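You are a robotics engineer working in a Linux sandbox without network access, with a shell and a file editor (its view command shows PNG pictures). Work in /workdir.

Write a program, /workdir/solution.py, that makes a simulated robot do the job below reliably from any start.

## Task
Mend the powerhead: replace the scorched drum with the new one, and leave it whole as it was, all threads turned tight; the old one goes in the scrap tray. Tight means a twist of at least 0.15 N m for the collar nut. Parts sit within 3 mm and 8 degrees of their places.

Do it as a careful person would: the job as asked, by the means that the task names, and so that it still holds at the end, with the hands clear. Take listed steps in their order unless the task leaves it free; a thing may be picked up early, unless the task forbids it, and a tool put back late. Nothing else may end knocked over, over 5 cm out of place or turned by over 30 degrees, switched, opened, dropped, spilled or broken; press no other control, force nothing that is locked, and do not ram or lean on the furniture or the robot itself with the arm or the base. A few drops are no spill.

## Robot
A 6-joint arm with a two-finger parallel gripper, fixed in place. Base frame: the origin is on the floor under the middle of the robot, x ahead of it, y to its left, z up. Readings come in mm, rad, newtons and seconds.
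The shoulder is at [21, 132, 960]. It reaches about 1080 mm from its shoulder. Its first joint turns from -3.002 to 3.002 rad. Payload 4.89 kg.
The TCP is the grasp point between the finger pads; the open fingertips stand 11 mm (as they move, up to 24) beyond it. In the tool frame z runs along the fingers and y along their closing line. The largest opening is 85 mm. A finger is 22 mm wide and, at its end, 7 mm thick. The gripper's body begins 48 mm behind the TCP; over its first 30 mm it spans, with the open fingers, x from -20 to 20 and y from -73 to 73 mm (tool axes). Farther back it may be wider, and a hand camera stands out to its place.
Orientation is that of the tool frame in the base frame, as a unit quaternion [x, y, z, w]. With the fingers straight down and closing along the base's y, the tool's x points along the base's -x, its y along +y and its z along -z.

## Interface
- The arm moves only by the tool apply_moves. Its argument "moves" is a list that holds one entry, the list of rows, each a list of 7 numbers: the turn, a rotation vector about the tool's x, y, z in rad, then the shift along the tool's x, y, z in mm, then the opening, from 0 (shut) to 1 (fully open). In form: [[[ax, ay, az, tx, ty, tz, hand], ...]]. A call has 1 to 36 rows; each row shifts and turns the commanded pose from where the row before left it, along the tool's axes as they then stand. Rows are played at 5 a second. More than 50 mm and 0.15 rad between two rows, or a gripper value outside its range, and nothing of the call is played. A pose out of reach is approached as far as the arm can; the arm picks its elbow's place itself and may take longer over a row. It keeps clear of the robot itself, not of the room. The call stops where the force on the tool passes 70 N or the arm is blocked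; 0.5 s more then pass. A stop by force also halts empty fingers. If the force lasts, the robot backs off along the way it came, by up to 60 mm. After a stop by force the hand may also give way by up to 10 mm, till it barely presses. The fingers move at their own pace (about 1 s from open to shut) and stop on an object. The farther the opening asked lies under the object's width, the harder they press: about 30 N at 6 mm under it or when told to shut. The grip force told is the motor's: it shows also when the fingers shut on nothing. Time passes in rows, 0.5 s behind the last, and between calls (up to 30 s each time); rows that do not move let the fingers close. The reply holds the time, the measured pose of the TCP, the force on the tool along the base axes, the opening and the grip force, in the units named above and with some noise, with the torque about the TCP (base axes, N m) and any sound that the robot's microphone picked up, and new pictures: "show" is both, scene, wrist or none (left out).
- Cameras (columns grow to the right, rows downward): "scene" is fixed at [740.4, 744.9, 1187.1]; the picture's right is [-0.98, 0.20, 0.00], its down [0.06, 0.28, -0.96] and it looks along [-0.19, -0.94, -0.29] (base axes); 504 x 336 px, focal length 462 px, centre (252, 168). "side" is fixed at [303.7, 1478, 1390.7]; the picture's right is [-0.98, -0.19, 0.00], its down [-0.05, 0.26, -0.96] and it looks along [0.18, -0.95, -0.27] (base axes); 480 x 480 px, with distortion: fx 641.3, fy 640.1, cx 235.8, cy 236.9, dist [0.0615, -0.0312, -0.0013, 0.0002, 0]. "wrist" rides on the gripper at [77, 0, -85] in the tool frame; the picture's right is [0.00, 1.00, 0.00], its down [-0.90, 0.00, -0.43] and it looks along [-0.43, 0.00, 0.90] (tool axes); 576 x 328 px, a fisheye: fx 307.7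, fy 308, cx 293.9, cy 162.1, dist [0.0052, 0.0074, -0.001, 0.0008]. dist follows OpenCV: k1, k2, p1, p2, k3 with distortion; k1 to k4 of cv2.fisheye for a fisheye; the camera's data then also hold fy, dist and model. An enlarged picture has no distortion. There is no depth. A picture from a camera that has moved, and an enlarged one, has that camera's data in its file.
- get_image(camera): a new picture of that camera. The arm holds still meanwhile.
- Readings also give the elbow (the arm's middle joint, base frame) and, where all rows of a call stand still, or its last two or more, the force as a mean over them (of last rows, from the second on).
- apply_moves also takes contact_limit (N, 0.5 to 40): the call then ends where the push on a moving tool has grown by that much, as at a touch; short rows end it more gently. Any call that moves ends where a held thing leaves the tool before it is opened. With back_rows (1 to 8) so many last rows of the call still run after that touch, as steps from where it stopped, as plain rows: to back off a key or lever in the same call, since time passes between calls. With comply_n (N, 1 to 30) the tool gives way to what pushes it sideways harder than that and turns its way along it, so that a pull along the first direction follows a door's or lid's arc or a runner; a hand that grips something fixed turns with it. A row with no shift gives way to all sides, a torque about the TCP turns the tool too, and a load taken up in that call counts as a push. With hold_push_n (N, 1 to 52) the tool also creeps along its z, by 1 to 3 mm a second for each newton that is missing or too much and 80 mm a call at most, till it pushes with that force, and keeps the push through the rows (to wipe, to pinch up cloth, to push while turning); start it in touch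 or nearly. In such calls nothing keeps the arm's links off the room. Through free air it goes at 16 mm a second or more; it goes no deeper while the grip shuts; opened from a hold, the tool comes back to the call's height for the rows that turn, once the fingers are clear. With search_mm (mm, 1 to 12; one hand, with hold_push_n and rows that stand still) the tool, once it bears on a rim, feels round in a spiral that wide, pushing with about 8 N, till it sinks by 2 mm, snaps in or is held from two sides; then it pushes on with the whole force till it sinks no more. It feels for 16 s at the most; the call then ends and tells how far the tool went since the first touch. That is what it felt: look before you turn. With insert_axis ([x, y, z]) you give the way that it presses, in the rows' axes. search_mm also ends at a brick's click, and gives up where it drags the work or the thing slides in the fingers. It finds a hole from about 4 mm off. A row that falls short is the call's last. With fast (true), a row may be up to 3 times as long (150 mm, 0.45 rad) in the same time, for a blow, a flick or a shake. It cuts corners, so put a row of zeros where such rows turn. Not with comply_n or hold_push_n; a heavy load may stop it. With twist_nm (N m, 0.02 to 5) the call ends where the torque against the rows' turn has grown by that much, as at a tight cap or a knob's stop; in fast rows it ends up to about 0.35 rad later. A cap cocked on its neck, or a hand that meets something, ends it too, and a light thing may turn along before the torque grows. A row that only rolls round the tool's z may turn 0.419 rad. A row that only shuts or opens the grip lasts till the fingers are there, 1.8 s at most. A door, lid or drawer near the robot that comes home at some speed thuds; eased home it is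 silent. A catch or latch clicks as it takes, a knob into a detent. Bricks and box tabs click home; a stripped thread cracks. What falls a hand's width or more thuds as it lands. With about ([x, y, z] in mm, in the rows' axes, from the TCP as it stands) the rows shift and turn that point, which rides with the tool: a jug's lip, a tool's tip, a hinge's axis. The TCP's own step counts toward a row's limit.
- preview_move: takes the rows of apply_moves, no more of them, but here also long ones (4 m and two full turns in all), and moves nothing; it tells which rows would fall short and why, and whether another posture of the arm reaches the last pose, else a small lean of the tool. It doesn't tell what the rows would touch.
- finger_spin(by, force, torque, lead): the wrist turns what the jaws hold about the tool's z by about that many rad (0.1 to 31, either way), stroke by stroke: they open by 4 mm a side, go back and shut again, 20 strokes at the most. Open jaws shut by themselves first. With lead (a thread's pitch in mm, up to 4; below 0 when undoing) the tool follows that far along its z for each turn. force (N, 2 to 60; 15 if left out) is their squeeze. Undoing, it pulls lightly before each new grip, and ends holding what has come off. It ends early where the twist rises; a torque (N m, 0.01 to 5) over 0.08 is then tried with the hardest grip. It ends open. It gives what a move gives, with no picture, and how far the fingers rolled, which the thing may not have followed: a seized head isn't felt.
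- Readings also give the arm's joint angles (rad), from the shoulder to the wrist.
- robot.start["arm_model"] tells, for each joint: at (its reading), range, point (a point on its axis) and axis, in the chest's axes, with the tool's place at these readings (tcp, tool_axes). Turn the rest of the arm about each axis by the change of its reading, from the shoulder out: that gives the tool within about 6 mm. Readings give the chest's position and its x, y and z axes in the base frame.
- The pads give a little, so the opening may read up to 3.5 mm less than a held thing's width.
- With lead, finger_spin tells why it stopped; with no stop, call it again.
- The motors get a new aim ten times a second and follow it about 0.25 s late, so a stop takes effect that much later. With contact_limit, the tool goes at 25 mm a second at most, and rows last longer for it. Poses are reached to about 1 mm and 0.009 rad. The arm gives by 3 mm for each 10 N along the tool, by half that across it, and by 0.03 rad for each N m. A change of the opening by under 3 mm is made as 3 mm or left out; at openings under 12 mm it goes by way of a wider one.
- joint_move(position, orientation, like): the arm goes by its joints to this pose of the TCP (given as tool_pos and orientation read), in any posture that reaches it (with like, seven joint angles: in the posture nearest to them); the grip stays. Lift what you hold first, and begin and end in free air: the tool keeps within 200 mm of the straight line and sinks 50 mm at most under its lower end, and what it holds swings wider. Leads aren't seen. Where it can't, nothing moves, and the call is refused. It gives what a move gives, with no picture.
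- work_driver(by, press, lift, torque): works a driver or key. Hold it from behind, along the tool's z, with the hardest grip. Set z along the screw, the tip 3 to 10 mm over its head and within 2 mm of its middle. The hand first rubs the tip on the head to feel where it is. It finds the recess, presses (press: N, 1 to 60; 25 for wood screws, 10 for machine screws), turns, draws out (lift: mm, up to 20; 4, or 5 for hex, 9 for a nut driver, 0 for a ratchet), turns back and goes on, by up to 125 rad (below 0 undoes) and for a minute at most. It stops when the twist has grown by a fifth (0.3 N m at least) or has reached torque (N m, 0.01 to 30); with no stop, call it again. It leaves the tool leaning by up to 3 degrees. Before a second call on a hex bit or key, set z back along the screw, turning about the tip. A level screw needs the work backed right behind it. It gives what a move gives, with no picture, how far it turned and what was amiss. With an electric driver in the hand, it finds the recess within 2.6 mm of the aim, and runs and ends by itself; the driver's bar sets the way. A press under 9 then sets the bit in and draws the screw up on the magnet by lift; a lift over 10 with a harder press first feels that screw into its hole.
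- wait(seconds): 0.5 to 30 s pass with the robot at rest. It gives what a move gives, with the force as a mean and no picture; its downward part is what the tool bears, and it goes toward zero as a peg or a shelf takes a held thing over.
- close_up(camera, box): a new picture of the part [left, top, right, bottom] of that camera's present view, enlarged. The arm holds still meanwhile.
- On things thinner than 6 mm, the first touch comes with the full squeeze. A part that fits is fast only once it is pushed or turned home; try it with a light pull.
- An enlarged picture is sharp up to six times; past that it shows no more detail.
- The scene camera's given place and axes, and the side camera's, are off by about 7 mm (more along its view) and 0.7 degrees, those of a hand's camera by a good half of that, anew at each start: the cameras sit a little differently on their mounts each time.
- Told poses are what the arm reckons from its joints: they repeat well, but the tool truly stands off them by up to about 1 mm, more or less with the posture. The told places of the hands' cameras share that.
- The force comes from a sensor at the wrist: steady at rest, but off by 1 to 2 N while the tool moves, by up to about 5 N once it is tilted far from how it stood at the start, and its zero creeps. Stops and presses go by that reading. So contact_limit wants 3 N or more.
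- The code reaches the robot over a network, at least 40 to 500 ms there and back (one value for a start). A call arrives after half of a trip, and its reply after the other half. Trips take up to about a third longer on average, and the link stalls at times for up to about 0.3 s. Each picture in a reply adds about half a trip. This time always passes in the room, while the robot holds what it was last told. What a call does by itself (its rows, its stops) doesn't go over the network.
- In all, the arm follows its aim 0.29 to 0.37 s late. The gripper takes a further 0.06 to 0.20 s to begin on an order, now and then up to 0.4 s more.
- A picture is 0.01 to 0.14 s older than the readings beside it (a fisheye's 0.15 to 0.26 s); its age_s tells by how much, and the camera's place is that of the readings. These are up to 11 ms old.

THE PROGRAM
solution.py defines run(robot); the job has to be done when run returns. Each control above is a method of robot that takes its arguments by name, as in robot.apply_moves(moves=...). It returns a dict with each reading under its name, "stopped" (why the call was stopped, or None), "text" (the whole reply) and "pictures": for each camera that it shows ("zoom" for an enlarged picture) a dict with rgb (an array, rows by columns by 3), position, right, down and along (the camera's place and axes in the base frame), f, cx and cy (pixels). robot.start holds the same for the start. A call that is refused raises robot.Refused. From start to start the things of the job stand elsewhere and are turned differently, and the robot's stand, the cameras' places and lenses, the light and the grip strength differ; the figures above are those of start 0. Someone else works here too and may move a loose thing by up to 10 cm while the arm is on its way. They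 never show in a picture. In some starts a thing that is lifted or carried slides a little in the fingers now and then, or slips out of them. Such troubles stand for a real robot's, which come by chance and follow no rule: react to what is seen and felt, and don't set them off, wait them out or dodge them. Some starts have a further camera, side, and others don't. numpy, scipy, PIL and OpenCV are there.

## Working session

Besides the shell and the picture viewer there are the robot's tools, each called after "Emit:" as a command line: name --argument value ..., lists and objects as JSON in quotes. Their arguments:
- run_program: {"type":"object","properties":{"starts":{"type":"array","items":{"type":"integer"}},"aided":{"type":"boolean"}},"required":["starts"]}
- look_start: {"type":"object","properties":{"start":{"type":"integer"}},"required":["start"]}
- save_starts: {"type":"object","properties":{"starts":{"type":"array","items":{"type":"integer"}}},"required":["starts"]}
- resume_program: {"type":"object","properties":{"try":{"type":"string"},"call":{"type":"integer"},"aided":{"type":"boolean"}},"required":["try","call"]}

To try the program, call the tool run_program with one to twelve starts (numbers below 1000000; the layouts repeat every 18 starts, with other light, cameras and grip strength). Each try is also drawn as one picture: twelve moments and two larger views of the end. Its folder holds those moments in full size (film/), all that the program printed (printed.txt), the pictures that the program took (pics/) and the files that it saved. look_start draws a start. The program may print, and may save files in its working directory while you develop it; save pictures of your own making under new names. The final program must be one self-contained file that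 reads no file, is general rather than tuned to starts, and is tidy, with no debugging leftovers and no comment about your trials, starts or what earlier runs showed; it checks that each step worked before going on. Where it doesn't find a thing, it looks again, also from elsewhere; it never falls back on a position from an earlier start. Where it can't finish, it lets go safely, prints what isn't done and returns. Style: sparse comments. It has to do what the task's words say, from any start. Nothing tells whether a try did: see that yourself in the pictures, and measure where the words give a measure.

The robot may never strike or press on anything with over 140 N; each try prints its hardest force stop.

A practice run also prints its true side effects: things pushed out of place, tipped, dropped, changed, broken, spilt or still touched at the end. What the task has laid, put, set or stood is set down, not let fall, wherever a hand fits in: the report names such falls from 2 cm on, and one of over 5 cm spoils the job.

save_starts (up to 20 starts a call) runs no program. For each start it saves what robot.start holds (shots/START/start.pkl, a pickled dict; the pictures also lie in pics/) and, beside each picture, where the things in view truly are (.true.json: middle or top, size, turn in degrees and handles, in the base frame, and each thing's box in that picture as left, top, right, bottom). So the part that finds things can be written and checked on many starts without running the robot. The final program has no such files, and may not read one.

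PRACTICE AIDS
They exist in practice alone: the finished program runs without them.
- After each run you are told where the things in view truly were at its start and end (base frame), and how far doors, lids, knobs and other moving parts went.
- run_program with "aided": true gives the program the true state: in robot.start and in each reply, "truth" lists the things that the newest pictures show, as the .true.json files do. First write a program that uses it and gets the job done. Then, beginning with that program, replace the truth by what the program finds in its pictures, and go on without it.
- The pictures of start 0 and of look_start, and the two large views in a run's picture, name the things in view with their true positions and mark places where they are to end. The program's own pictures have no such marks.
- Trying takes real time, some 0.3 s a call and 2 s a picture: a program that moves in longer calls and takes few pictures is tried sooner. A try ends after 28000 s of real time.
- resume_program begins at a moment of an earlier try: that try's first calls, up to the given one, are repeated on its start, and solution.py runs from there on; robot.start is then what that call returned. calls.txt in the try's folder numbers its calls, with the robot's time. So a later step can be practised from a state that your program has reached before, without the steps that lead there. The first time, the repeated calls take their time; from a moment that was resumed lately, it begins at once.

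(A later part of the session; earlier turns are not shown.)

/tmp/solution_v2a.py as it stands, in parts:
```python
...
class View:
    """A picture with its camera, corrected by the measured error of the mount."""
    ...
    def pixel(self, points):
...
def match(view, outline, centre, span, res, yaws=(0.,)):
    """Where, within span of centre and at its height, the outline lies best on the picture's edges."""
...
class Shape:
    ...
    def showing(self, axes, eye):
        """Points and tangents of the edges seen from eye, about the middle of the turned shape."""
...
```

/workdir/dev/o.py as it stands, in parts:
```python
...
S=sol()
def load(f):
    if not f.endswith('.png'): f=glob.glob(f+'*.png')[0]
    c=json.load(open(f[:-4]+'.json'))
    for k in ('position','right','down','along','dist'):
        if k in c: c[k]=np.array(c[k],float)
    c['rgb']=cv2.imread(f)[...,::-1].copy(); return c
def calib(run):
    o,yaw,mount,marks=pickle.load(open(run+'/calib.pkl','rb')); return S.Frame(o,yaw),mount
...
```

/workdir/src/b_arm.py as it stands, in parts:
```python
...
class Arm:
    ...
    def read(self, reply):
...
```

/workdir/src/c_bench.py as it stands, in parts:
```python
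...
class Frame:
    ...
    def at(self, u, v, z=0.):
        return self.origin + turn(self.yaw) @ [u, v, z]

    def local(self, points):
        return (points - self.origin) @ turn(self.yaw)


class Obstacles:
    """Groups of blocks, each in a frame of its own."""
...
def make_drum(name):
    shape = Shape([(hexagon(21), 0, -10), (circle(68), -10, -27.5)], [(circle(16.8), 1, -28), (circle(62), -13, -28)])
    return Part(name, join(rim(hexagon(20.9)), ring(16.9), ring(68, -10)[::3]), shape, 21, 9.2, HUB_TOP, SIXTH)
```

Emit:
run_program --starts '[2,4,5,6,7,8,9,12,13,14,15,16]' --aided true

```text
start 2: the program ran to its end; ended at 808 s after 349 calls; force stops 0; side effects: none; picture: runs/020_start2/film.png
truly, at the start (base frame, mm): new drum middle [843.0, -69.0, 734.0], turned 47.0 degrees; clutch cover middle [657.0, -312.0, 846.0], turned -135.0 degrees; collar nut middle [635.0, -334.0, 859.0], turned -135.0 degrees; collar nut middle [601.0, -368.0, 859.0], turned -135.0 degrees; scorched drum middle [689.0, -279.0, 821.0], turned -135.0 degrees; scrap tray top [912.0, -184.0, 724.0], turned -135.0 degrees
truly, at the end (base frame, mm): new drum middle [689.0, -280.0, 821.0], turned 46.0 degrees; clutch cover middle [657.0, -312.0, 846.0], turned -135.0 degrees; collar nut middle [635.0, -334.0, 859.0], turned -44.0 degrees; collar nut middle [601.0, -368.0, 859.0], turned -53.0 degrees; scorched drum middle [912.0, -184.0, 738.0], turned -135.0 degrees; scrap tray top [912.0, -184.0, 724.0], turned -135.0 degrees; scrap tray middle [912.0, -184.0, 734.0], turned -135.0 degrees
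Done: the new drum is fitted, both nuts are tight, and the scorched drum is in the tray.

start 4: the program ran to its end; ended at 463 s after 182 calls; force stops 0; side effects: scorched drum was dropped, not set down; picture: runs/020_start4/film.png
truly, at the start (base frame, mm): new drum middle [890.0, -171.0, 734.0], turned -103.0 degrees; clutch cover middle [692.0, -418.0, 846.0], turned -135.0 degrees; collar nut middle [670.0, -440.0, 859.0], turned -135.0 degrees; collar nut middle [636.0, -474.0, 859.0], turned -135.0 degrees; scorched drum middle [725.0, -385.0, 821.0], turned -135.0 degrees; scrap tray top [948.0, -290.0, 724.0], turned -135.0 degrees
truly, at the end (base frame, mm): new drum middle [890.0, -171.0, 734.0], turned -103.0 degrees; rim sprocket middle [534.0, -587.0, 734.0], turned -135.0 degrees; cup washer middle [495.0, -630.0, 733.0], turned -135.0 degrees; clutch cover middle [352.0, -791.0, 740.0], turned -135.0 degrees; retaining collar middle [459.0, -594.0, 735.0], turned -135.0 degrees; collar nut middle [456.0, -691.0, 726.0], turned 164.0 degrees; collar nut middle [415.0, -649.0, 726.0], turned 164.0 degrees; scorched drum middle [759.0, -503.0, 735.0], turned -2.0 degrees; scrap tray top [948.0, -290.0, 724.0], turned -135.0 degrees; clutch leaflet middle [804.0, -626.0, 853.0], turned -139.0 degrees; clutch parts board middle [516.0, -573.0, 729.0], turned -135.0 degrees; scrap tray middle [948.0, -290.0, 734.0], turned -135.0 degrees
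Stopped: the scorched drum lies where the hand cannot grip it. Not done: put the scorched drum in the tray; fit the new drum; fit the rim sprocket; fit the cup washer; push on the retaining collar; fit the cover; tighten the inner collar nut; tighten the outer collar nut; check the scrap tray

start 5: the program ran to its end; ended at 895 s after 403 calls; force stops 0; side effects: none; picture: runs/020_start5/film.png
truly, at the start (base frame, mm): new drum middle [793.0, -188.0, 734.0], turned 53.0 degrees; rim sprocket middle [583.0, -456.0, 829.0], turned -135.0 degrees; clutch cover middle [551.0, -489.0, 846.0], turned -135.0 degrees; collar nut middle [529.0, -511.0, 859.0], turned -135.0 degrees; collar nut middle [495.0, -544.0, 859.0], turned -135.0 degrees; scorched drum middle [583.0, -456.0, 821.0], turned -135.0 degrees; scrap tray top [806.0, -361.0, 724.0], turned -135.0 degrees; clutch parts board middle [375.0, -643.0, 729.0], turned -135.0 degrees
truly, at the end (base frame, mm): new drum middle [584.0, -456.0, 821.0], turned 45.0 degrees; rim sprocket middle [584.0, -456.0, 829.0], turned -135.0 degrees; clutch cover middle [551.0, -489.0, 846.0], turned -135.0 degrees; collar nut middle [420.0, -651.0, 741.0], turned -177.0 degrees; collar nut middle [275.0, -721.0, 726.0], turned 165.0 degrees; scorched drum middle [807.0, -361.0, 738.0], turned -135.0 degrees; scrap tray top [806.0, -361.0, 724.0], turned -135.0 degrees; clutch parts board middle [375.0, -643.0, 729.0], turned -135.0 degrees; clutch leaflet middle [807.0, -620.0, 853.0], turned -133.0 degrees; scrap tray middle [806.0, -361.0, 734.0], turned -135.0 degrees
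Stopped: the collar nut lies where the hand cannot grip it. Not done: tighten the inner collar nut; tighten the outer collar nut; check the scrap tray

start 6: the program ran to its end; ended at 774 s after 363 calls; force stops 0; side effects: none; picture: runs/020_start6/film.png
truly, at the start (base frame, mm): new drum middle [878.0, -103.0, 734.0], turned 48.0 degrees; rim sprocket middle [689.0, -350.0, 829.0], turned -135.0 degrees; clutch cover middle [657.0, -383.0, 846.0], turned -135.0 degrees; collar nut middle [635.0, -404.0, 859.0], turned -135.0 degrees; collar nut middle [601.0, -438.0, 859.0], turned -135.0 degrees; scorched drum middle [689.0, -350.0, 821.0], turned -135.0 degrees; scrap tray top [912.0, -255.0, 724.0], turned -135.0 degrees
truly, at the end (base frame, mm): new drum middle [689.0, -350.0, 821.0], turned 47.0 degrees; rim sprocket middle [689.0, -350.0, 829.0], turned -138.0 degrees; clutch cover middle [657.0, -383.0, 846.0], turned -135.0 degrees; collar nut middle [635.0, -404.0, 859.0], turned -49.0 degrees; collar nut middle [601.0, -438.0, 859.0], turned -55.0 degrees; scorched drum middle [912.0, -254.0, 738.0], turned -135.0 degrees; scrap tray top [912.0, -255.0, 724.0], turned -135.0 degrees; scrap tray middle [912.0, -255.0, 734.0], turned -135.0 degrees
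Done: the new drum is fitted, both nuts are tight, and the scorched drum is in the tray.

start 7: the program ran to its end; ended at 972 s after 435 calls; force stops 0; side effects: none; picture: runs/020_start7/film.png
truly, at the start (base frame, mm): new drum middle [720.0, -212.0, 734.0], turned 108.0 degrees; clutch cover middle [586.0, -453.0, 846.0], turned -135.0 degrees; collar nut middle [564.0, -475.0, 859.0], turned -135.0 degrees; collar nut middle [531.0, -509.0, 859.0], turned -135.0 degrees; scorched drum middle [619.0, -420.0, 821.0], turned -135.0 degrees; scrap tray top [842.0, -325.0, 724.0], turned -135.0 degrees
truly, at the end (base frame, mm): new drum middle [619.0, -421.0, 821.0], turned 104.0 degrees; clutch cover middle [587.0, -453.0, 846.0], turned -135.0 degrees; collar nut middle [564.0, -475.0, 859.0], turned -60.0 degrees; collar nut middle [399.0, -612.0, 736.0], turned 141.0 degrees; scorched drum middle [842.0, -325.0, 738.0], turned -135.0 degrees; scrap tray top [842.0, -325.0, 724.0], turned -135.0 degrees; clutch parts board middle [410.0, -608.0, 729.0], turned -135.0 degrees; clutch leaflet middle [725.0, -677.0, 853.0], turned -140.0 degrees
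Stopped: the collar nut lies where the hand cannot grip it. Not done: tighten the outer collar nut; check the scrap tray

start 8: the program ran to its end; ended at 839 s after 338 calls; force stops 0; side effects: none; picture: runs/020_start8/film.png
truly, at the start (base frame, mm): new drum middle [715.0, -111.0, 734.0], turned 159.0 degrees; rim sprocket middle [619.0, -279.0, 829.0], turned -135.0 degrees; clutch cover middle [586.0, -312.0, 846.0], turned -135.0 degrees; collar nut middle [564.0, -334.0, 859.0], turned -135.0 degrees; collar nut middle [530.0, -368.0, 859.0], turned -135.0 degrees; scorched drum middle [619.0, -279.0, 821.0], turned -135.0 degrees; scrap tray top [841.0, -184.0, 724.0], turned -135.0 degrees
truly, at the end (base frame, mm): new drum middle [618.0, -279.0, 821.0], turned 165.0 degrees; rim sprocket middle [619.0, -279.0, 829.0], turned -134.0 degrees; clutch cover middle [586.0, -312.0, 846.0], turned -135.0 degrees; collar nut middle [564.0, -334.0, 859.0], turned -48.0 degrees; collar nut middle [530.0, -368.0, 859.0], turned -55.0 degrees; scorched drum middle [841.0, -182.0, 738.0], turned -135.0 degrees; scrap tray top [841.0, -184.0, 724.0], turned -135.0 degrees; scrap tray middle [841.0, -184.0, 734.0], turned -135.0 degrees
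Done: the new drum is fitted, both nuts are tight, and the scorched drum is in the tray.

start 9: the program ran to its end; ended at 773 s after 372 calls; force stops 0; side effects: none; picture: runs/020_start9/film.png
truly, at the start (base frame, mm): new drum middle [860.0, -193.0, 734.0], turned 83.0 degrees; clutch cover middle [657.0, -453.0, 846.0], turned -135.0 degrees; collar nut middle [635.0, -475.0, 859.0], turned -135.0 degrees; collar nut middle [601.0, -509.0, 859.0], turned -135.0 degrees; scorched drum middle [689.0, -421.0, 821.0], turned -135.0 degrees; scrap tray top [912.0, -325.0, 724.0], turned -135.0 degrees
truly, at the end (base frame, mm): new drum middle [690.0, -421.0, 821.0], turned 105.0 degrees; clutch cover middle [656.0, -454.0, 846.0], turned -135.0 degrees; collar nut middle [635.0, -475.0, 859.0], turned 67.0 degrees; collar nut middle [601.0, -509.0, 859.0], turned -60.0 degrees; scorched drum middle [904.0, -321.0, 738.0], turned -135.0 degrees; scrap tray top [912.0, -325.0, 724.0], turned -135.0 degrees; scrap tray middle [912.0, -325.0, 734.0], turned -135.0 degrees; clutch leaflet middle [912.0, -600.0, 853.0], turned -139.0 degrees
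Done: the new drum is fitted, both nuts are tight, and the scorched drum is in the tray.

start 12: the program ran to its end; ended at 672 s after 281 calls; force stops 0; side effects: none; picture: runs/020_start12/film.png
truly, at the start (base frame, mm): new drum middle [758.0, -89.0, 734.0], turned -118.0 degrees; rim sprocket middle [619.0, -279.0, 829.0], turned -135.0 degrees; clutch cover middle [586.0, -312.0, 846.0], turned -135.0 degrees; collar nut middle [564.0, -334.0, 859.0], turned -135.0 degrees; collar nut middle [530.0, -367.0, 859.0], turned -135.0 degrees; scorched drum middle [619.0, -279.0, 821.0], turned -135.0 degrees; scrap tray top [842.0, -184.0, 724.0], turned -135.0 degrees
truly, at the end (base frame, mm): new drum middle [750.0, -65.0, 734.0], turned 72.0 degrees; rim sprocket middle [429.0, -481.0, 734.0], turned -135.0 degrees; cup washer middle [391.0, -525.0, 733.0], turned -135.0 degrees; clutch cover middle [248.0, -688.0, 740.0], turned -135.0 degrees; retaining collar middle [353.0, -488.0, 735.0], turned -135.0 degrees; collar nut middle [353.0, -587.0, 726.0], turned 165.0 degrees; collar nut middle [310.0, -544.0, 726.0], turned 165.0 degrees; scorched drum middle [841.0, -183.0, 738.0], turned -135.0 degrees; scrap tray top [842.0, -184.0, 724.0], turned -135.0 degrees; clutch leaflet middle [699.0, -504.0, 853.0], turned -149.0 degrees; scrap tray middle [842.0, -184.0, 734.0], turned -135.0 degrees; clutch parts board middle [410.0, -467.0, 729.0], turned -135.0 degrees
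Stopped: the new drum could not be picked up. Not done: fit the new drum; fit the rim sprocket; fit the cup washer; push on the retaining collar; fit the cover; tighten the inner collar nut; tighten the outer collar nut; check the scrap tray

start 13: the program ran to its end; ended at 791 s after 354 calls; force stops 0; side effects: none; picture: runs/020_start13/film.png
truly, at the start (base frame, mm): new drum middle [786.0, -270.0, 734.0], turned -129.0 degrees; rim sprocket middle [654.0, -456.0, 829.0], turned -135.0 degrees; clutch cover middle [622.0, -488.0, 846.0], turned -135.0 degrees; collar nut middle [600.0, -510.0, 859.0], turned -135.0 degrees; collar nut middle [566.0, -544.0, 859.0], turned -135.0 degrees; scorched drum middle [654.0, -456.0, 821.0], turned -135.0 degrees; scrap tray top [877.0, -360.0, 724.0], turned -135.0 degrees
truly, at the end (base frame, mm): new drum middle [654.0, -456.0, 821.0], turned -135.0 degrees; rim sprocket middle [654.0, -456.0, 829.0], turned -136.0 degrees; clutch cover middle [623.0, -488.0, 846.0], turned -135.0 degrees; collar nut middle [600.0, -510.0, 859.0], turned -57.0 degrees; collar nut middle [566.0, -544.0, 859.0], turned -63.0 degrees; scorched drum middle [877.0, -360.0, 738.0], turned -135.0 degrees; scrap tray top [877.0, -360.0, 724.0], turned -135.0 degrees; scrap tray middle [877.0, -360.0, 734.0], turned -135.0 degrees; clutch leaflet middle [864.0, -649.0, 853.0], turned -136.0 degrees
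Done: the new drum is fitted, both nuts are tight, and the scorched drum is in the tray.

start 14: the program ran to its end; ended at 844 s after 341 calls; force stops 0; side effects: none; picture: runs/020_start14/film.png
truly, at the start (base frame, mm): new drum middle [823.0, -89.0, 734.0], turned -39.0 degrees; clutch cover middle [622.0, -347.0, 846.0], turned -135.0 degrees; collar nut middle [600.0, -369.0, 859.0], turned -135.0 degrees; collar nut middle [566.0, -403.0, 859.0], turned -135.0 degrees; scorched drum middle [654.0, -315.0, 821.0], turned -135.0 degrees; scrap tray top [877.0, -219.0, 724.0], turned -135.0 degrees; clutch parts board middle [445.0, -502.0, 729.0], turned -135.0 degrees
truly, at the end (base frame, mm): new drum middle [654.0, -315.0, 821.0], turned -15.0 degrees; clutch cover middle [622.0, -348.0, 846.0], turned -135.0 degrees; collar nut middle [600.0, -369.0, 859.0], turned -47.0 degrees; collar nut middle [566.0, -403.0, 859.0], turned -56.0 degrees; scorched drum middle [877.0, -219.0, 738.0], turned -135.0 degrees; scrap tray top [877.0, -219.0, 724.0], turned -135.0 degrees; scrap tray middle [877.0, -219.0, 734.0], turned -135.0 degrees
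Done: the new drum is fitted, both nuts are tight, and the scorched drum is in the tray.

start 15: the program ran to its end; ended at 826 s after 407 calls; force stops 0; side effects: none; picture: runs/020_start15/film.png
truly, at the start (base frame, mm): new drum middle [828.0, -92.0, 734.0], turned 173.0 degrees; rim sprocket middle [654.0, -315.0, 829.0], turned -135.0 degrees; clutch cover middle [622.0, -347.0, 846.0], turned -135.0 degrees; collar nut middle [600.0, -369.0, 859.0], turned -135.0 degrees; collar nut middle [566.0, -403.0, 859.0], turned -135.0 degrees; scorched drum middle [654.0, -315.0, 821.0], turned -135.0 degrees; scrap tray top [877.0, -219.0, 724.0], turned -135.0 degrees; clutch parts board middle [445.0, -502.0, 729.0], turned -135.0 degrees; clutch leaflet middle [736.0, -533.0, 853.0], turned -128.0 degrees
truly, at the end (base frame, mm): new drum middle [654.0, -314.0, 821.0], turned 166.0 degrees; rim sprocket middle [654.0, -314.0, 829.0], turned -134.0 degrees; clutch cover middle [622.0, -347.0, 846.0], turned -135.0 degrees; collar nut middle [356.0, -675.0, 731.0], turned 41.0 degrees; collar nut middle [346.0, -578.0, 726.0], turned 164.0 degrees; scorched drum middle [875.0, -217.0, 738.0], turned -135.0 degrees; scrap tray top [877.0, -219.0, 724.0], turned -135.0 degrees; clutch parts board middle [445.0, -502.0, 729.0], turned -135.0 degrees
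Stopped: the collar nut could not be picked up. Not done: tighten the inner collar nut; tighten the outer collar nut; check the scrap tray

start 16: the program ran to its end; ended at 345 s after 142 calls; force stops 0; side effects: none; picture: runs/020_start16/film.png
truly, at the start (base frame, mm): new drum middle [810.0, -126.0, 734.0], turned -148.0 degrees; clutch cover middle [622.0, -418.0, 846.0], turned -135.0 degrees; collar nut middle [600.0, -440.0, 859.0], turned -135.0 degrees; collar nut middle [566.0, -474.0, 859.0], turned -135.0 degrees; scorched drum middle [654.0, -385.0, 821.0], turned -135.0 degrees; scrap tray top [877.0, -290.0, 724.0], turned -135.0 degrees
truly, at the end (base frame, mm): new drum middle [810.0, -126.0, 734.0], turned -148.0 degrees; rim sprocket middle [654.0, -385.0, 829.0], turned -135.0 degrees; cup washer middle [518.0, -533.0, 733.0], turned -139.0 degrees; clutch cover middle [283.0, -793.0, 740.0], turned -135.0 degrees; retaining collar middle [389.0, -594.0, 735.0], turned -135.0 degrees; collar nut middle [388.0, -693.0, 726.0], turned 165.0 degrees; collar nut middle [345.0, -650.0, 726.0], turned 165.0 degrees; scorched drum middle [654.0, -385.0, 821.0], turned -135.0 degrees; scrap tray top [877.0, -290.0, 724.0], turned -135.0 degrees; clutch parts board middle [445.0, -573.0, 729.0], turned -135.0 degrees; clutch leaflet middle [742.0, -615.0, 853.0], turned -152.0 degrees
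Stopped: there is no room to turn the cup washer over. Not done: take off the cup washer; take off the rim sprocket; put the scorched drum in the tray; fit the new drum; fit the rim sprocket; fit the cup washer; push on the retaining collar; fit the cover; tighten the inner collar nut; tighten the outer collar nut; check the scrap tray
```

```bash
cd /workdir; cat > dev/tr.py <<'E'
import sys,re
run=sys.argv[1]
for s in sys.argv[2:]:
    print('#####',s)
    L=open(f'runs/{run}_start{s}/log.txt').read().splitlines()
    step=''; on=False; prev=''
    for l in L:
        if l.startswith('====='): step=l; on=False; continue
        if l.startswith(('RETRY','inspect','rescue','STOP','changes')) and not on:
            on=True; print(step); print(prev[:260])
        if l.startswith('  ['): prev=l
        if on and not l.startswith(('  [','hold','gripped')): print(re.sub(r'\s+',' ',l)[:230])
E
python3 dev/tr.py 020 2 4 5 6 7 8 9 12 13 14 15 16
```

```text
##### 2
##### 4
===== put the scorched drum in the tray
  [368] travel<step n=15  p=[-118.4   42.3  149.9] d=[-102.1   36.1  -36.2] yaw=135 f=[-1.3 -0.6  0.3] tz=0.05 w=0.0 stopped in row 7: the held thing left the tool;  
RETRY scorched drum a part slipped out of the fingers [-118.4 42.3 149.9]
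inspect scorched drum 32 at [-118.8 43. 13.8] s=0.34 [-110. 1. 42.1] tilt 157 T[ 58.4 107.9 14.9] y-2 t168 z[712.0, 759.0]
changes -120 [(array([53.5, 52.8, 0. ]), 10074)]
inspect scorched drum 36 at [-12.8 -11.3 123.3] s=0.41 [-0.3 -0.1 98. ] tilt 177 T[ 58.4 107.9 14.9] y-2 t168 z[712.0, 759.0]
rescue scorched drum slant 135 w 68 cost 8.5 [ 1.9 -2.5 112.7] [183.94 1.23 -42.35 0. ]
inspect scorched drum 39 at [ -0.3 -0.1 113.8] s=0.44 [ 0.4 -0. 97.6] tilt 177 T[ 58.4 107.9 14.9] y-2 t168 z[712.0, 759.0]
rescue scorched drum slant 135 w 68 cost 8.4 [ -4. -4.7 109.5] [ 85.6 -43.57 0.5 0. ]
inspect scorched drum 42 at [ 0.4 -0. 113.8] s=0.43 [ 0.8 5.9 83.7] tilt 166 T[ 58.4 107.9 14.9] y-2 t168 z[712.0, 759.0]
STOP the scorched drum lies where the hand cannot grip it
##### 5
===== tighten the inner collar nut
  [629] travel<inspect n=7  p=[470.6  54.6  92.5] d=[0.  0.4 0.3] yaw=135 f=[0.75 0.34 0.32] tz=0.02 w=84.8  
inspect collar nut 60 at [405.6 27.8 6.5] s=0.29 [413.8 -14.6 -6.2] tilt 170 T[468. 42.7 6. ] y170 t0 z[720.0, 733.0] T[405.5 -32.1 6. ] y165 t0 z[720.0, 733.0]
changes 480 [(array([471.3, 52. , 0. ]), 971), (array([313.9, 128.7, 0. ]), 424), (array([414. , -8.8, 0. ]), 279), (array([296.9, 122.1, 0. ]), 174), (array([331.9, 174.6, 0. ]), 23)]
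inspect collar nut 64 at [471.5 49.1 5.5] s=0.43 [467.8 44.2 1. ] tilt 153 T[468. 42.7 6. ] y170 t0 z[720.0, 733.0] T[405.5 -32.1 6. ] y165 t0 z[720.0, 733.0]
rescue collar nut slant -165 w 24 cost 18.9 [467.8 37. 27.5] [135.13 -8.53 -8.57 0. ]
inspect collar nut 67 at [467.8 44.2 6.5] s=0.44 [467.4 44.3 -0.2] tilt 157 T[468. 42.7 6. ] y165 t0 z[720.0, 733.0] T[405.5 -32.1 6. ] y165 t0 z[720.0, 733.0]
rescue collar nut slant -165 w 24 cost 18.8 [466.7 39.1 26.7] [126.88 -6.21 -4.66 0. ]
inspect collar nut 70 at [467.4 44.3 6.5] s=0.64 [467.3 42.9 6.2] tilt 1 T[468. 42.7 6. ] y156 t0 z[720.0, 733.0] T[405.5 -32.1 6. ] y165 t0 z[720.0, 733.0]
spot collar nut #71: [467.4 42.6 13. ] yaw=36.4 s=0.79 T[468. 42.7 6. ] y156 t0 z[720.0, 733.0] T[405.5 -32.1 6. ] y165 t0 z[720.0, 733.0]
RETRY collar nut a part slipped out of the fingers [226.5 16.9 118.9]
inspect collar nut 75 at [226.5 16.4 24.5] s=0.42 [252.5 22.9 14.7] tilt 159 T[252.9 20.7 21. ] y166 t26 z[728.0, 754.0] T[405.5 -32.1 6. ] y165 t0 z[720.0, 733.0]
rescue collar nut slant -135 w 24 cost 11.0 [259. 23.2 41. ] [96.3 27.68 -7.51 0. ]
inspect collar nut 78 at [252.5 22.9 16.5] s=0.40 [252.7 22.5 14.1] tilt 159 T[253.6 21.4 21. ] y-177 t22 z[728.0, 753.0] T[405.5 -32.1 6. ] y165 t0 z[720.0, 733.0]
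changes 180 [(array([115.6, 217.2, 0. ]), 6768), (array([468.1, 13.3, 0. ]), 2624), (array([214.7, 230.7, 0. ]), 1962), (array([410. , 38.2, 0. ]), 964), (array([256.5, 25.8, 0. ]), 909), (array([ 69.8, 167.8, 0. ]), 118)]
inspect collar nut 82 at [116.8 211.5 5.5] s=0.18 [ 77. 207.6 13.9] tilt 135 T[253.6 21.4 21. ] y-177 t22 z[728.0, 753.0] T[405.5 -32.1 6. ] y165 t0 z[720.0, 733.0]
inspect collar nut 85 at [463.3 11.1 5.5] s=0.16 [444.1 -10.7 -10.3] tilt 96 T[253.6 21.4 21. ] y-177 t22 z[728.0, 753.0] T[405.5 -32.1 6. ] y165 t0 z[720.0, 733.0]
inspect collar nut 88 at [214.2 224.8 5.5] s=0.20 [232.1 230.4 -4.8] tilt 82 T[253.6 21.4 21. ] y-177 t22 z[728.0, 753.0] T[405.5 -32.1 6. ] y165 t0 z[720.0, 733.0]
changes 330 [(array([249.3, 25.4, 0. ]), 821), (array([494. , 118.6, 0. ]), 334), (array([413.8, -8.3, 0. ]), 278), (array([485.1, 127.8, 0. ]), 53), (array([494.5, 142.3, 0. ]), 51), (array([151.5, 141.2, 0. ]), 45)]
inspect collar nut 92 at [491.3 114.6 5.5] s=0.14 [504.1 83.8 -10.2] tilt 119 T[253.6 21.4 21. ] y-177 t22 z[728.0, 753.0] T[405.5 -32.1 6. ] y165 t0 z[720.0, 733.0]
inspect collar nut 95 at [412.5 -10.2 5.5] s=0.38 [405.7 -30.1 1.2] tilt 151 T[253.6 21.4 21. ] y-177 t22 z[728.0, 753.0] T[405.5 -32.1 6. ] y165 t0 z[720.0, 733.0]
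inspect collar nut 98 at [405.8 -32.6 6.5] s=0.41 [405.5 -30.6 0. ] tilt 156 T[253.6 21.4 21. ] y-177 t22 z[728.0, 753.0] T[405.5 -32.1 6. ] y165 t0 z[720.0, 733.0]
changes 30 [(array([ 64.8, 216.7, 0. ]), 12446), (array([265.4, 27.9, 0. ]), 896), (array([ 7.2, 287. , 0. ]), 603), (array([-191.1, 64.9, 0. ]), 429), (array([-231.4, 45.7, 0. ]), 131), (array([-155. , 123.2, 0. ]), 129)]
inspect collar nut 102 at [ 64.3 211.1 5.5] s=0.41 [ 26. 204.7 27.1] tilt 89 T[253.6 21.4 21. ] y-177 t22 z[728.0, 753.0] T[405.5 -32.1 6. ] y165 t0 z[720.0, 733.0]
STOP the collar nut lies where the hand cannot grip it
##### 6
##### 7
===== tighten the outer collar nut
  [741] travel<bring_over n=19  p=[249.7 -13.8  83. ] d=[-125.2   14.2  102.7] yaw=134 f=[ 0.1 -0.9 -1.5] tz=0.03 w=0.0 stopped in row 9: the held thing left the tool;  
RETRY collar nut a part slipped out of the fingers [249.7 -13.8 83. ]
inspect collar nut 63 at [250. -14.2 16.5] s=0.32 [296.2 -18.3 9. ] tilt 155 T[ 76.6 -0.1 139.4] y-60 t0 z[852.0, 865.0] T[293.8 -19.4 16.4] y164 t0 z[730.0, 743.0]
changes 180 [(array([466.6, 12.4, 0. ]), 3074), (array([227., 84., 0.]), 2076), (array([ 95.4, 217.2, 0. ]), 1590), (array([300.2, -13.8, 0. ]), 1142), (array([408.4, -24.3, 0. ]), 865), (array([407.8, 34.3, 0. ]), 792)]
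inspect collar nut 67 at [461.9 10.2 5.5] s=0.14 [475.5 33.8 -7.6] tilt 74 T[ 76.6 -0.1 139.4] y-60 t0 z[852.0, 865.0] T[293.8 -19.4 16.4] y164 t0 z[730.0, 743.0]
inspect collar nut 70 at [226.3 80.6 5.5] s=0.22 [252.4 116.4 -5.5] tilt 147 T[ 76.6 -0.1 139.4] y-60 t0 z[852.0, 865.0] T[293.8 -19.4 16.4] y164 t0 z[730.0, 743.0]
inspect collar nut 73 at [ 96.9 211.6 5.5] s=0.37 [ 92.3 170.5 -18.3] tilt 127 T[ 76.6 -0.1 139.4] y-60 t0 z[852.0, 865.0] T[293.8 -19.4 16.4] y164 t0 z[730.0, 743.0]
inspect collar nut 76 at [297.7 -17.8 6.5] s=0.41 [294.2 -18. 10.3] tilt 155 T[ 76.6 -0.1 139.4] y-60 t0 z[852.0, 865.0] T[293.8 -19.4 16.4] y164 t0 z[730.0, 743.0]
rescue collar nut slant -135 w 24 cost 10.3 [294.5 -16.7 37.4] [122.03 17.01 10.64 -0. ]
inspect collar nut 79 at [294.2 -18. 16.5] s=0.41 [294. -17.5 10.8] tilt 151 T[ 76.6 -0.1 139.4] y-60 t0 z[852.0, 865.0] T[293.1 -18.7 16.4] y152 t0 z[730.0, 743.0]
rescue collar nut slant -135 w 24 cost 10.0 [295.3 -14.4 36.8] [111.2 15.09 5.85 -0. ]
inspect collar nut 82 at [294. -17.5 16.5] s=0.42 [292.9 -18.2 9.6] tilt 161 T[ 76.6 -0.1 139.4] y-60 t0 z[852.0, 865.0] T[292.3 -19.4 16.4] y141 t0 z[730.0, 743.0]
rescue collar nut slant -135 w 24 cost 10.6 [293. -17.6 38.2] [125.22 21.35 15.07 -0. ]
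inspect collar nut 85 at [292.9 -18.2 16.5] s=0.43 [292.7 -17. 10.9] tilt 151 T[ 76.6 -0.1 139.4] y-60 t0 z[852.0, 865.0] T[291.6 -18.7 16.4] y154 t0 z[730.0, 743.0]
rescue collar nut slant -135 w 24 cost 10.0 [293.7 -14. 36.9] [116.21 14.17 6.97 -0. ]
inspect collar nut 88 at [292.7 -17. 16.5] s=0.41 [292.4 -17.1 11.1] tilt 151 T[ 76.6 -0.1 139.4] y-60 t0 z[852.0, 865.0] T[291.6 -18.7 16.4] y146 t0 z[730.0, 743.0]
rescue collar nut slant -135 w 24 cost 10.0 [293.8 -13.9 37.1] [111.05 15.38 5.92 -0. ]
inspect collar nut 91 at [292.4 -17.1 16.5] s=0.40 [296.6 -13.6 5.1] tilt 159 T[ 76.6 -0.1 139.4] y-60 t0 z[852.0, 865.0] T[290.2 -18.7 16.4] y141 t0 z[730.0, 743.0]
STOP the collar nut lies where the hand cannot grip it
##### 8
##### 9
===== undo the inner collar nut
  [222] travel<set_down n=21  p=[295.3  18.3  58. ] d=[109.1  11.1 -18.6] yaw=135 f=[-0.2  0.3  0.4] tz=-0.01 w=0.0 stopped in row 14: the held thing left the tool; 
RETRY collar nut a part slipped out of the fingers [295.3 18.3 58. ]
inspect collar nut 19 at [295.8 18.8 16.5] s=0.36 [262.4 11.7 13.6] tilt 27 T[260.2 9.2 16.1] y-164 t0 z[730.0, 743.0] T[405.2 -31.1 6.1] y165 t0 z[720.0, 733.0]
changes 330 [(array([257.1, 18.8, 0. ]), 1196)]
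inspect collar nut 23 at [260.9 12.1 16.3] s=0.57 [259.9 9.2 16.9] tilt 2 T[260.2 9.2 16.1] y-164 t0 z[730.0, 743.0] T[405.2 -31.1 6.1] y165 t0 z[720.0, 733.0]
spot collar nut #24: [259.6 9.3 23. ] yaw=16.3 s=0.75 T[260.2 9.2 16.1] y-164 t0 z[730.0, 743.0] T[405.2 -31.1 6.1] y165 t0 z[720.0, 733.0]
set down collar nut off by -0.7
##### 12
===== fit the new drum
  [398] travel<bring_over n=16  p=[-116.7  -18.2  158.1] d=[116.7  18.1  16.6] yaw=144 f=[ 0.   0.9 -1. ] tz=0.0 w=0.0 stopped in row 8: the held thing left the tool;  
RETRY new drum a part slipped out of the fingers [-116.7 -18.2 158.1]
inspect new drum 37 at [-117. -18.4 13.8] s=0.34 [-107.2 3.9 36.8] tilt 172 T[-244.9 -57.6 14.6] y72 t180 z[720.0, 747.0]
changes -120 [(array([51.1, 58.3, 0. ]), 10092), (array([-240.3, -39.1, 0. ]), 6731), (array([-211. , 140.7, 0. ]), 1317), (array([-254.4, 57.9, 0. ]), 56), (array([-196.3, 58. , 0. ]), 28), (array([-262.2, 68.3, 0. ]), 23)]
inspect new drum 41 at [-14.3 -10.2 126.2] s=0.44 [ 0.7 0.5 97.4] tilt 177 T[-244.9 -57.6 14.6] y72 t180 z[720.0, 747.0]
rescue new drum slant 135 w 68 cost 8.3 [ -5.3 -5.2 111.6] [ 85.69 -42.71 1.78 0. ]
inspect new drum 44 at [ 0.7 0.5 113.8] s=0.43 [ 0.3 0.6 97.8] tilt 178 T[-244.9 -57.6 14.6] y72 t180 z[720.0, 747.0]
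rescue new drum slant 135 w 68 cost 8.5 [ 2.6 -4.4 114.6] [156.14 -16.29 -39.87 0. ]
inspect new drum 47 at [ 0.3 0.6 113.8] s=0.45 [ 0.7 0.3 96.7] tilt 176 T[-244.9 -57.6 14.6] y72 t180 z[720.0, 747.0]
rescue new drum slant 135 w 68 cost 8.4 [ -3.6 -4.3 108.7] [ 84.48 -43.11 0.35 0. ]
inspect new drum 50 at [ 0.7 0.3 113.8] s=0.44 [ 0.7 0.5 96.8] tilt 176 T[-244.9 -57.6 14.6] y72 t180 z[720.0, 747.0]
rescue new drum slant 135 w 68 cost 8.5 [ 6.5 -7.2 110.1] [168.5 -7.46 -47.89 0. ]
inspect new drum 53 at [ 0.7 0.5 113.8] s=0.45 [ 0.6 0.3 97.4] tilt 176 T[-244.9 -57.6 14.6] y72 t180 z[720.0, 747.0]
rescue new drum slant 135 w 68 cost 8.5 [ 6.8 -7.1 110.6] [171.65 -4.83 -48.18 0. ]
inspect new drum 56 at [ 0.6 0.3 113.8] s=0.44 [ 0.9 0.5 96.9] tilt 176 T[-244.9 -57.6 14.6] y72 t180 z[720.0, 747.0]
rescue new drum slant 135 w 68 cost 8.7 [ 3.8 -3.4 111.2] [164.94 -10.3 -47.68 0. ]
inspect new drum 59 at [ 0.9 0.5 113.8] s=0.45 [ 1.1 0.5 96.9] tilt 176 T[-244.9 -57.6 14.6] y72 t180 z[720.0, 747.0]
rescue new drum slant 135 w 68 cost 8.5 [ -6.5 -5.6 112.6] [ 76.33 -42.49 5.97 0. ]
inspect new drum 62 at [ 1.1 0.5 113.8] s=0.43 [ 0.2 0.8 97.7] tilt 178 T[-244.9 -57.6 14.6] y72 t180 z[720.0, 747.0]
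rescue new drum slant 135 w 68 cost 8.3 [ -6.3 -4.5 111.9] [ 86.49 -42.98 3.83 0. ]
inspect new drum 65 at [ 0.2 0.8 113.8] s=0.43 [ 0.1 1.1 98.1] tilt 176 T[-244.9 -57.6 14.6] y72 t180 z[720.0, 747.0]
rescue new drum slant 135 w 68 cost 8.5 [ -3.5 -4.1 116.6] [107.35 -40.17 -10.17 0. ]
STOP the new drum could not be picked up
##### 13
##### 14
##### 15
===== tighten the inner collar nut
  [568] travel<bring_over n=21  p=[256.7  15.7  68.4] d=[-179.7  -15.6  117.4] yaw=135 f=[0.1 0.4 0. ] tz=0.0 w=0.0 stopped in row 8: the held thing left the tool;  
RETRY collar nut a part slipped out of the fingers [256.7 15.7 68.4]
inspect collar nut 61 at [256.9 15.5 16.5] s=0.21 [253.5 27.5 0.7] tilt 84 T[332.5 23.3 16.5] y165 t0 z[730.0, 743.0] T[404.1 -31. 6.5] y164 t0 z[720.0, 733.0]
changes 330 [(array([331.8, 33.9, 0. ]), 1081), (array([403.4, -9.6, 0. ]), 121), (array([ 60.5, -42.2, 0. ]), 45)]
inspect collar nut 65 at [331.7 26.3 16. ] s=0.44 [333. 26. 9.9] tilt 154 T[332.5 23.3 16.5] y165 t0 z[730.0, 743.0] T[404.1 -31. 6.5] y164 t0 z[720.0, 733.0]
rescue collar nut slant -135 w 24 cost 10.5 [332.7 23. 38.3] [128.19 14.87 11.7 -0. ]
inspect collar nut 68 at [333. 26. 16.5] s=0.45 [333.6 26.5 9.7] tilt 157 T[332.5 24.7 16.5] y160 t0 z[730.0, 743.0] T[404.1 -31. 6.5] y164 t0 z[720.0, 733.0]
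rescue collar nut slant -165 w 24 cost 18.8 [332.6 21.5 36.7] [124.2 -6.25 -4.25 0. ]
inspect collar nut 71 at [333.6 26.5 16.5] s=0.44 [333.3 27. 10. ] tilt 156 T[332.5 24.7 16.5] y153 t0 z[730.0, 743.0] T[404.1 -31. 6.5] y164 t0 z[720.0, 733.0]
rescue collar nut slant -165 w 24 cost 18.8 [332.8 21.4 36.8] [128.92 -6.71 -5.42 0. ]
inspect collar nut 74 at [333.3 27. 16.5] s=0.46 [333.5 27.8 10.5] tilt 151 T[333.2 25.4 16.5] y160 t0 z[730.0, 743.0] T[404.1 -31. 6.5] y164 t0 z[720.0, 733.0]
rescue collar nut slant -135 w 24 cost 10.2 [333.5 27.4 37.7] [137.83 10.93 12.07 -0. ]
inspect collar nut 77 at [333.5 27.8 16.5] s=0.45 [334.3 26.6 10.4] tilt 153 T[333.9 24.7 16.5] y168 t0 z[730.0, 743.0] T[404.1 -31. 6.5] y164 t0 z[720.0, 733.0]
rescue collar nut slant -135 w 24 cost 10.3 [334.3 26.8 37.6] [134.41 12.73 12.47 -0. ]
inspect collar nut 80 at [334.3 26.6 16.5] s=0.42 [334.3 26. 10.5] tilt 155 T[333.2 24. 16.5] y164 t0 z[730.0, 743.0] T[404.1 -31. 6.5] y164 t0 z[720.0, 733.0]
rescue collar nut slant -135 w 24 cost 10.5 [333.7 22.7 37.1] [124.96 16.08 11.24 -0. ]
inspect collar nut 83 at [334.3 26. 16.5] s=0.43 [333.2 25.8 10.1] tilt 153 T[332.5 23.3 16.5] y155 t0 z[730.0, 743.0] T[404.1 -31. 6.5] y164 t0 z[720.0, 733.0]
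rescue collar nut slant -135 w 24 cost 10.3 [333.2 26.1 37.2] [132.16 13.38 12.11 -0. ]
inspect collar nut 86 at [333.2 25.8 16.5] s=0.43 [333.7 25. 10.4] tilt 152 T[333.2 22.6 16.5] y164 t0 z[730.0, 743.0] T[404.1 -31. 6.5] y164 t0 z[720.0, 733.0]
rescue collar nut slant -135 w 24 cost 10.3 [333.7 25. 37.6] [123.94 14.43 9.71 -0. ]
inspect collar nut 89 at [333.7 25. 16.5] s=0.45 [333.1 24.5 10.4] tilt 153 T[332.5 21.9 16.5] y155 t0 z[730.0, 743.0] T[404.1 -31. 6.5] y164 t0 z[720.0, 733.0]
rescue collar nut slant -135 w 24 cost 10.3 [333.1 24.8 37.5] [138.05 12. 13.35 -0. ]
set down collar nut off by -0.0
STOP the collar nut could not be picked up
##### 16
===== take off the cup washer
  [288] travel<set_down n=21  p=[222.9   7.9  95.1] d=[112.1   3.9 -48.8] yaw=135 f=[0.1 0.7 1. ] tz=0.01 w=0.0 stopped in row 13: the held thing left the tool; {'heard': 'thud'}
RETRY cup washer a part slipped out of the fingers [222.9 7.9 95.1]
inspect cup washer 28 at [223.1 7.6 20.8] s=0.71 [200.4 7.6 12.5] tilt 178 T[200.4 8.3 12.9] y-139 t0 z[730.0, 736.0]
rescue cup washer slant -135 w 30 cost 9.8 [204.1 7.3 27.8] [ 47.23 31.32 -31.16 0. ]
inspect cup washer 31 at [200.4 7.6 12.8] s=0.65 [200.5 7.5 13.2] tilt 178 T[200.4 8.3 12.9] y-139 t0 z[730.0, 736.0]
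rescue cup washer slant -150 w 30 cost 19.3 [204. 9.2 35.8] [ 55.18 26.1 -14.98 0. ]
STOP there is no room to turn the cup washer over
```

```bash
cd /workdir && nproc && cat > dev/ds.py <<'E'
"""dataset of inspections: views, place, truth"""
import sys,re; sys.path.insert(0,'/workdir/dev')
from o import *
np.set_printoptions(suppress=True,precision=1,linewidth=200)
MK={'collar nut':S.make_nut,'clutch cover':S.make_cover,'retaining collar':S.make_collar,'cup washer':S.make_washer,'rim sprocket':S.make_sprocket,'scorched drum':lambda:S.make_drum('scorched drum'),'new drum':lambda:S.make_drum('new drum')}
def shots(run):
    files=[f for f in sorted(glob.glob(run+'/pics/*.png'),key=lambda f:int(os.path.basename(f).split('_')[0])) if '/000_' not in f and 'scene' not in f]
    cams=[json.loads(l) for l in open(run+'/cams.txt')]
    return {c[0]:(f,c) for f,c in zip(files,cams)}
def view(run,sh,n):
    f,c=sh[n]; p=load(f); assert np.allclose(p['position'],c[6][0],atol=0.2),(run,n); p['position']=np.array(c[2]); return S.View(p,calib(run)[1])
def cases(pattern):
    out=[]
    for run in sorted(glob.glob(pattern)):
        if not os.path.exists(run+'/calib.pkl'): continue
        sh=shots(run); F,_=calib(run); board=tray=None
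        for l in open(run+'/log.txt'):
            m=re.match(r'(board|tray).* #\d+: \[(.*?)\] yaw=(\S+) s=(\S+)',l)
            if m and float(m[4])>0.3:
                p=np.array(m[2].split(),float); fr=(F.at(p[0],p[1],0),np.radians(float(m[3])))
                if m[1]=='board': board=fr
                else: tray=fr
            m=re.match(r'inspect (.*) (\d+) at \[(.*?)\]',l)
            if m:
                n=int(m[2]); place=np.array(m[3].split(),float)
                T=[t for k in (n,n-1,n-2) for t in sh[k][1][3] or [] if t['name']==m[1] and 'centre' in t]
                T=min(T,key=lambda t:np.linalg.norm(F.local(np.array(t['centre']))-place)) if T else None
                out.append(dict(run=run,n=n,name=m[1],place=place,board=board,tray=tray,true=None if T is None else (F.local(np.array(T['centre'])),T['tilt'])))
    return out
def things(c):
    F,_=calib(c['run']); g=[(F,S.POWERHEAD_BLOCKS)]
    for k,b in (('board',S.BOARD_BLOCKS),('tray',S.TRAY_BLOCKS)):
        if c[k]: g.append((S.Frame(*c[k]),b))
    return S.Obstacles(g)
def overlay(views,shape,mid,ax,size=200,draw=True):
    ims=[]
    for v in views:
        im=v.pic['rgb'][...,::-1].copy()
        pts=shape.showing(ax,v.pos-mid)[0]
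        q=v.pixel(pts+mid); c=q.mean(0); h=max(np.abs(q-c).max()*1.5,20); k=size/2/h
        im=cv2.warpAffine(im,np.array([[k,0,size/2-k*(c[0]-.5)],[0,k,size/2-k*(c[1]-.5)]]),(size,size),flags=cv2.INTER_CUBIC)
        if draw:
            for p in (q-c)*k+size/2:
                if 0<=p[0]<size and 0<=p[1]<size: im[int(p[1]),int(p[0])]=(0,0,255)
        ims.append(im)
    return np.hstack(ims)
E
cat > /tmp/t6.py <<'E'
import sys; sys.path.insert(0,'dev')
from ds import *
C=cases('runs/020_start*'); print(len(C))
rows=[]
for run,n in (('5',64),('5',75),('7',76),('15',65),('16',28),('12',41)):
    c=[c for c in C if c['run'].endswith('start'+run) and c['n']==n][0]
    sh=shots(c['run']); F,_=calib(c['run']); V=[view(c['run'],sh,k) for k in (n-2,n-1,n)]
    P=MK[c['name']](); mid=F.at(*c['true'][0]) if run!='12' else F.at(0,0,98)
    rows.append(overlay(V,P.shape,mid,np.eye(3),160,False)); print(V[0].pic['rgb'].shape,V[0].pic['f'],[np.round(F.local(v.pos)-F.local(mid)) for v in V])
cv2.imwrite('/tmp/m.png',np.vstack([np.hstack(rows[k:k+2]) for k in (0,2,4)]))
E
python3 /tmp/t6.py
```

```text
2
51
(576, 576, 3) 1043.9 [array([-60., -66., 175.]), array([   6., -101.,  175.]), array([ 71., -64., 175.])]
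(576, 576, 3) 1281.5 [array([-90., -44., 244.]), array([ -24., -112.,  192.]), array([ 42., -43., 179.])]
(576, 576, 3) 858.4 [array([-56., -25., 161.]), array([   9., -106.,  161.]), array([ 74., -25., 161.])]
(576, 576, 3) 881.2 [array([-65., -45., 162.]), array([  -0., -104.,  162.]), array([ 65., -45., 162.])]
(576, 576, 3) 1082.5 [array([-44., -31., 225.]), array([  23., -108.,  184.]), array([ 87., -31., 185.])]
(576, 576, 3) 616.9 [array([-77., -39., 228.]), array([ -12., -119.,  228.]), array([ 53., -39., 228.])]
```

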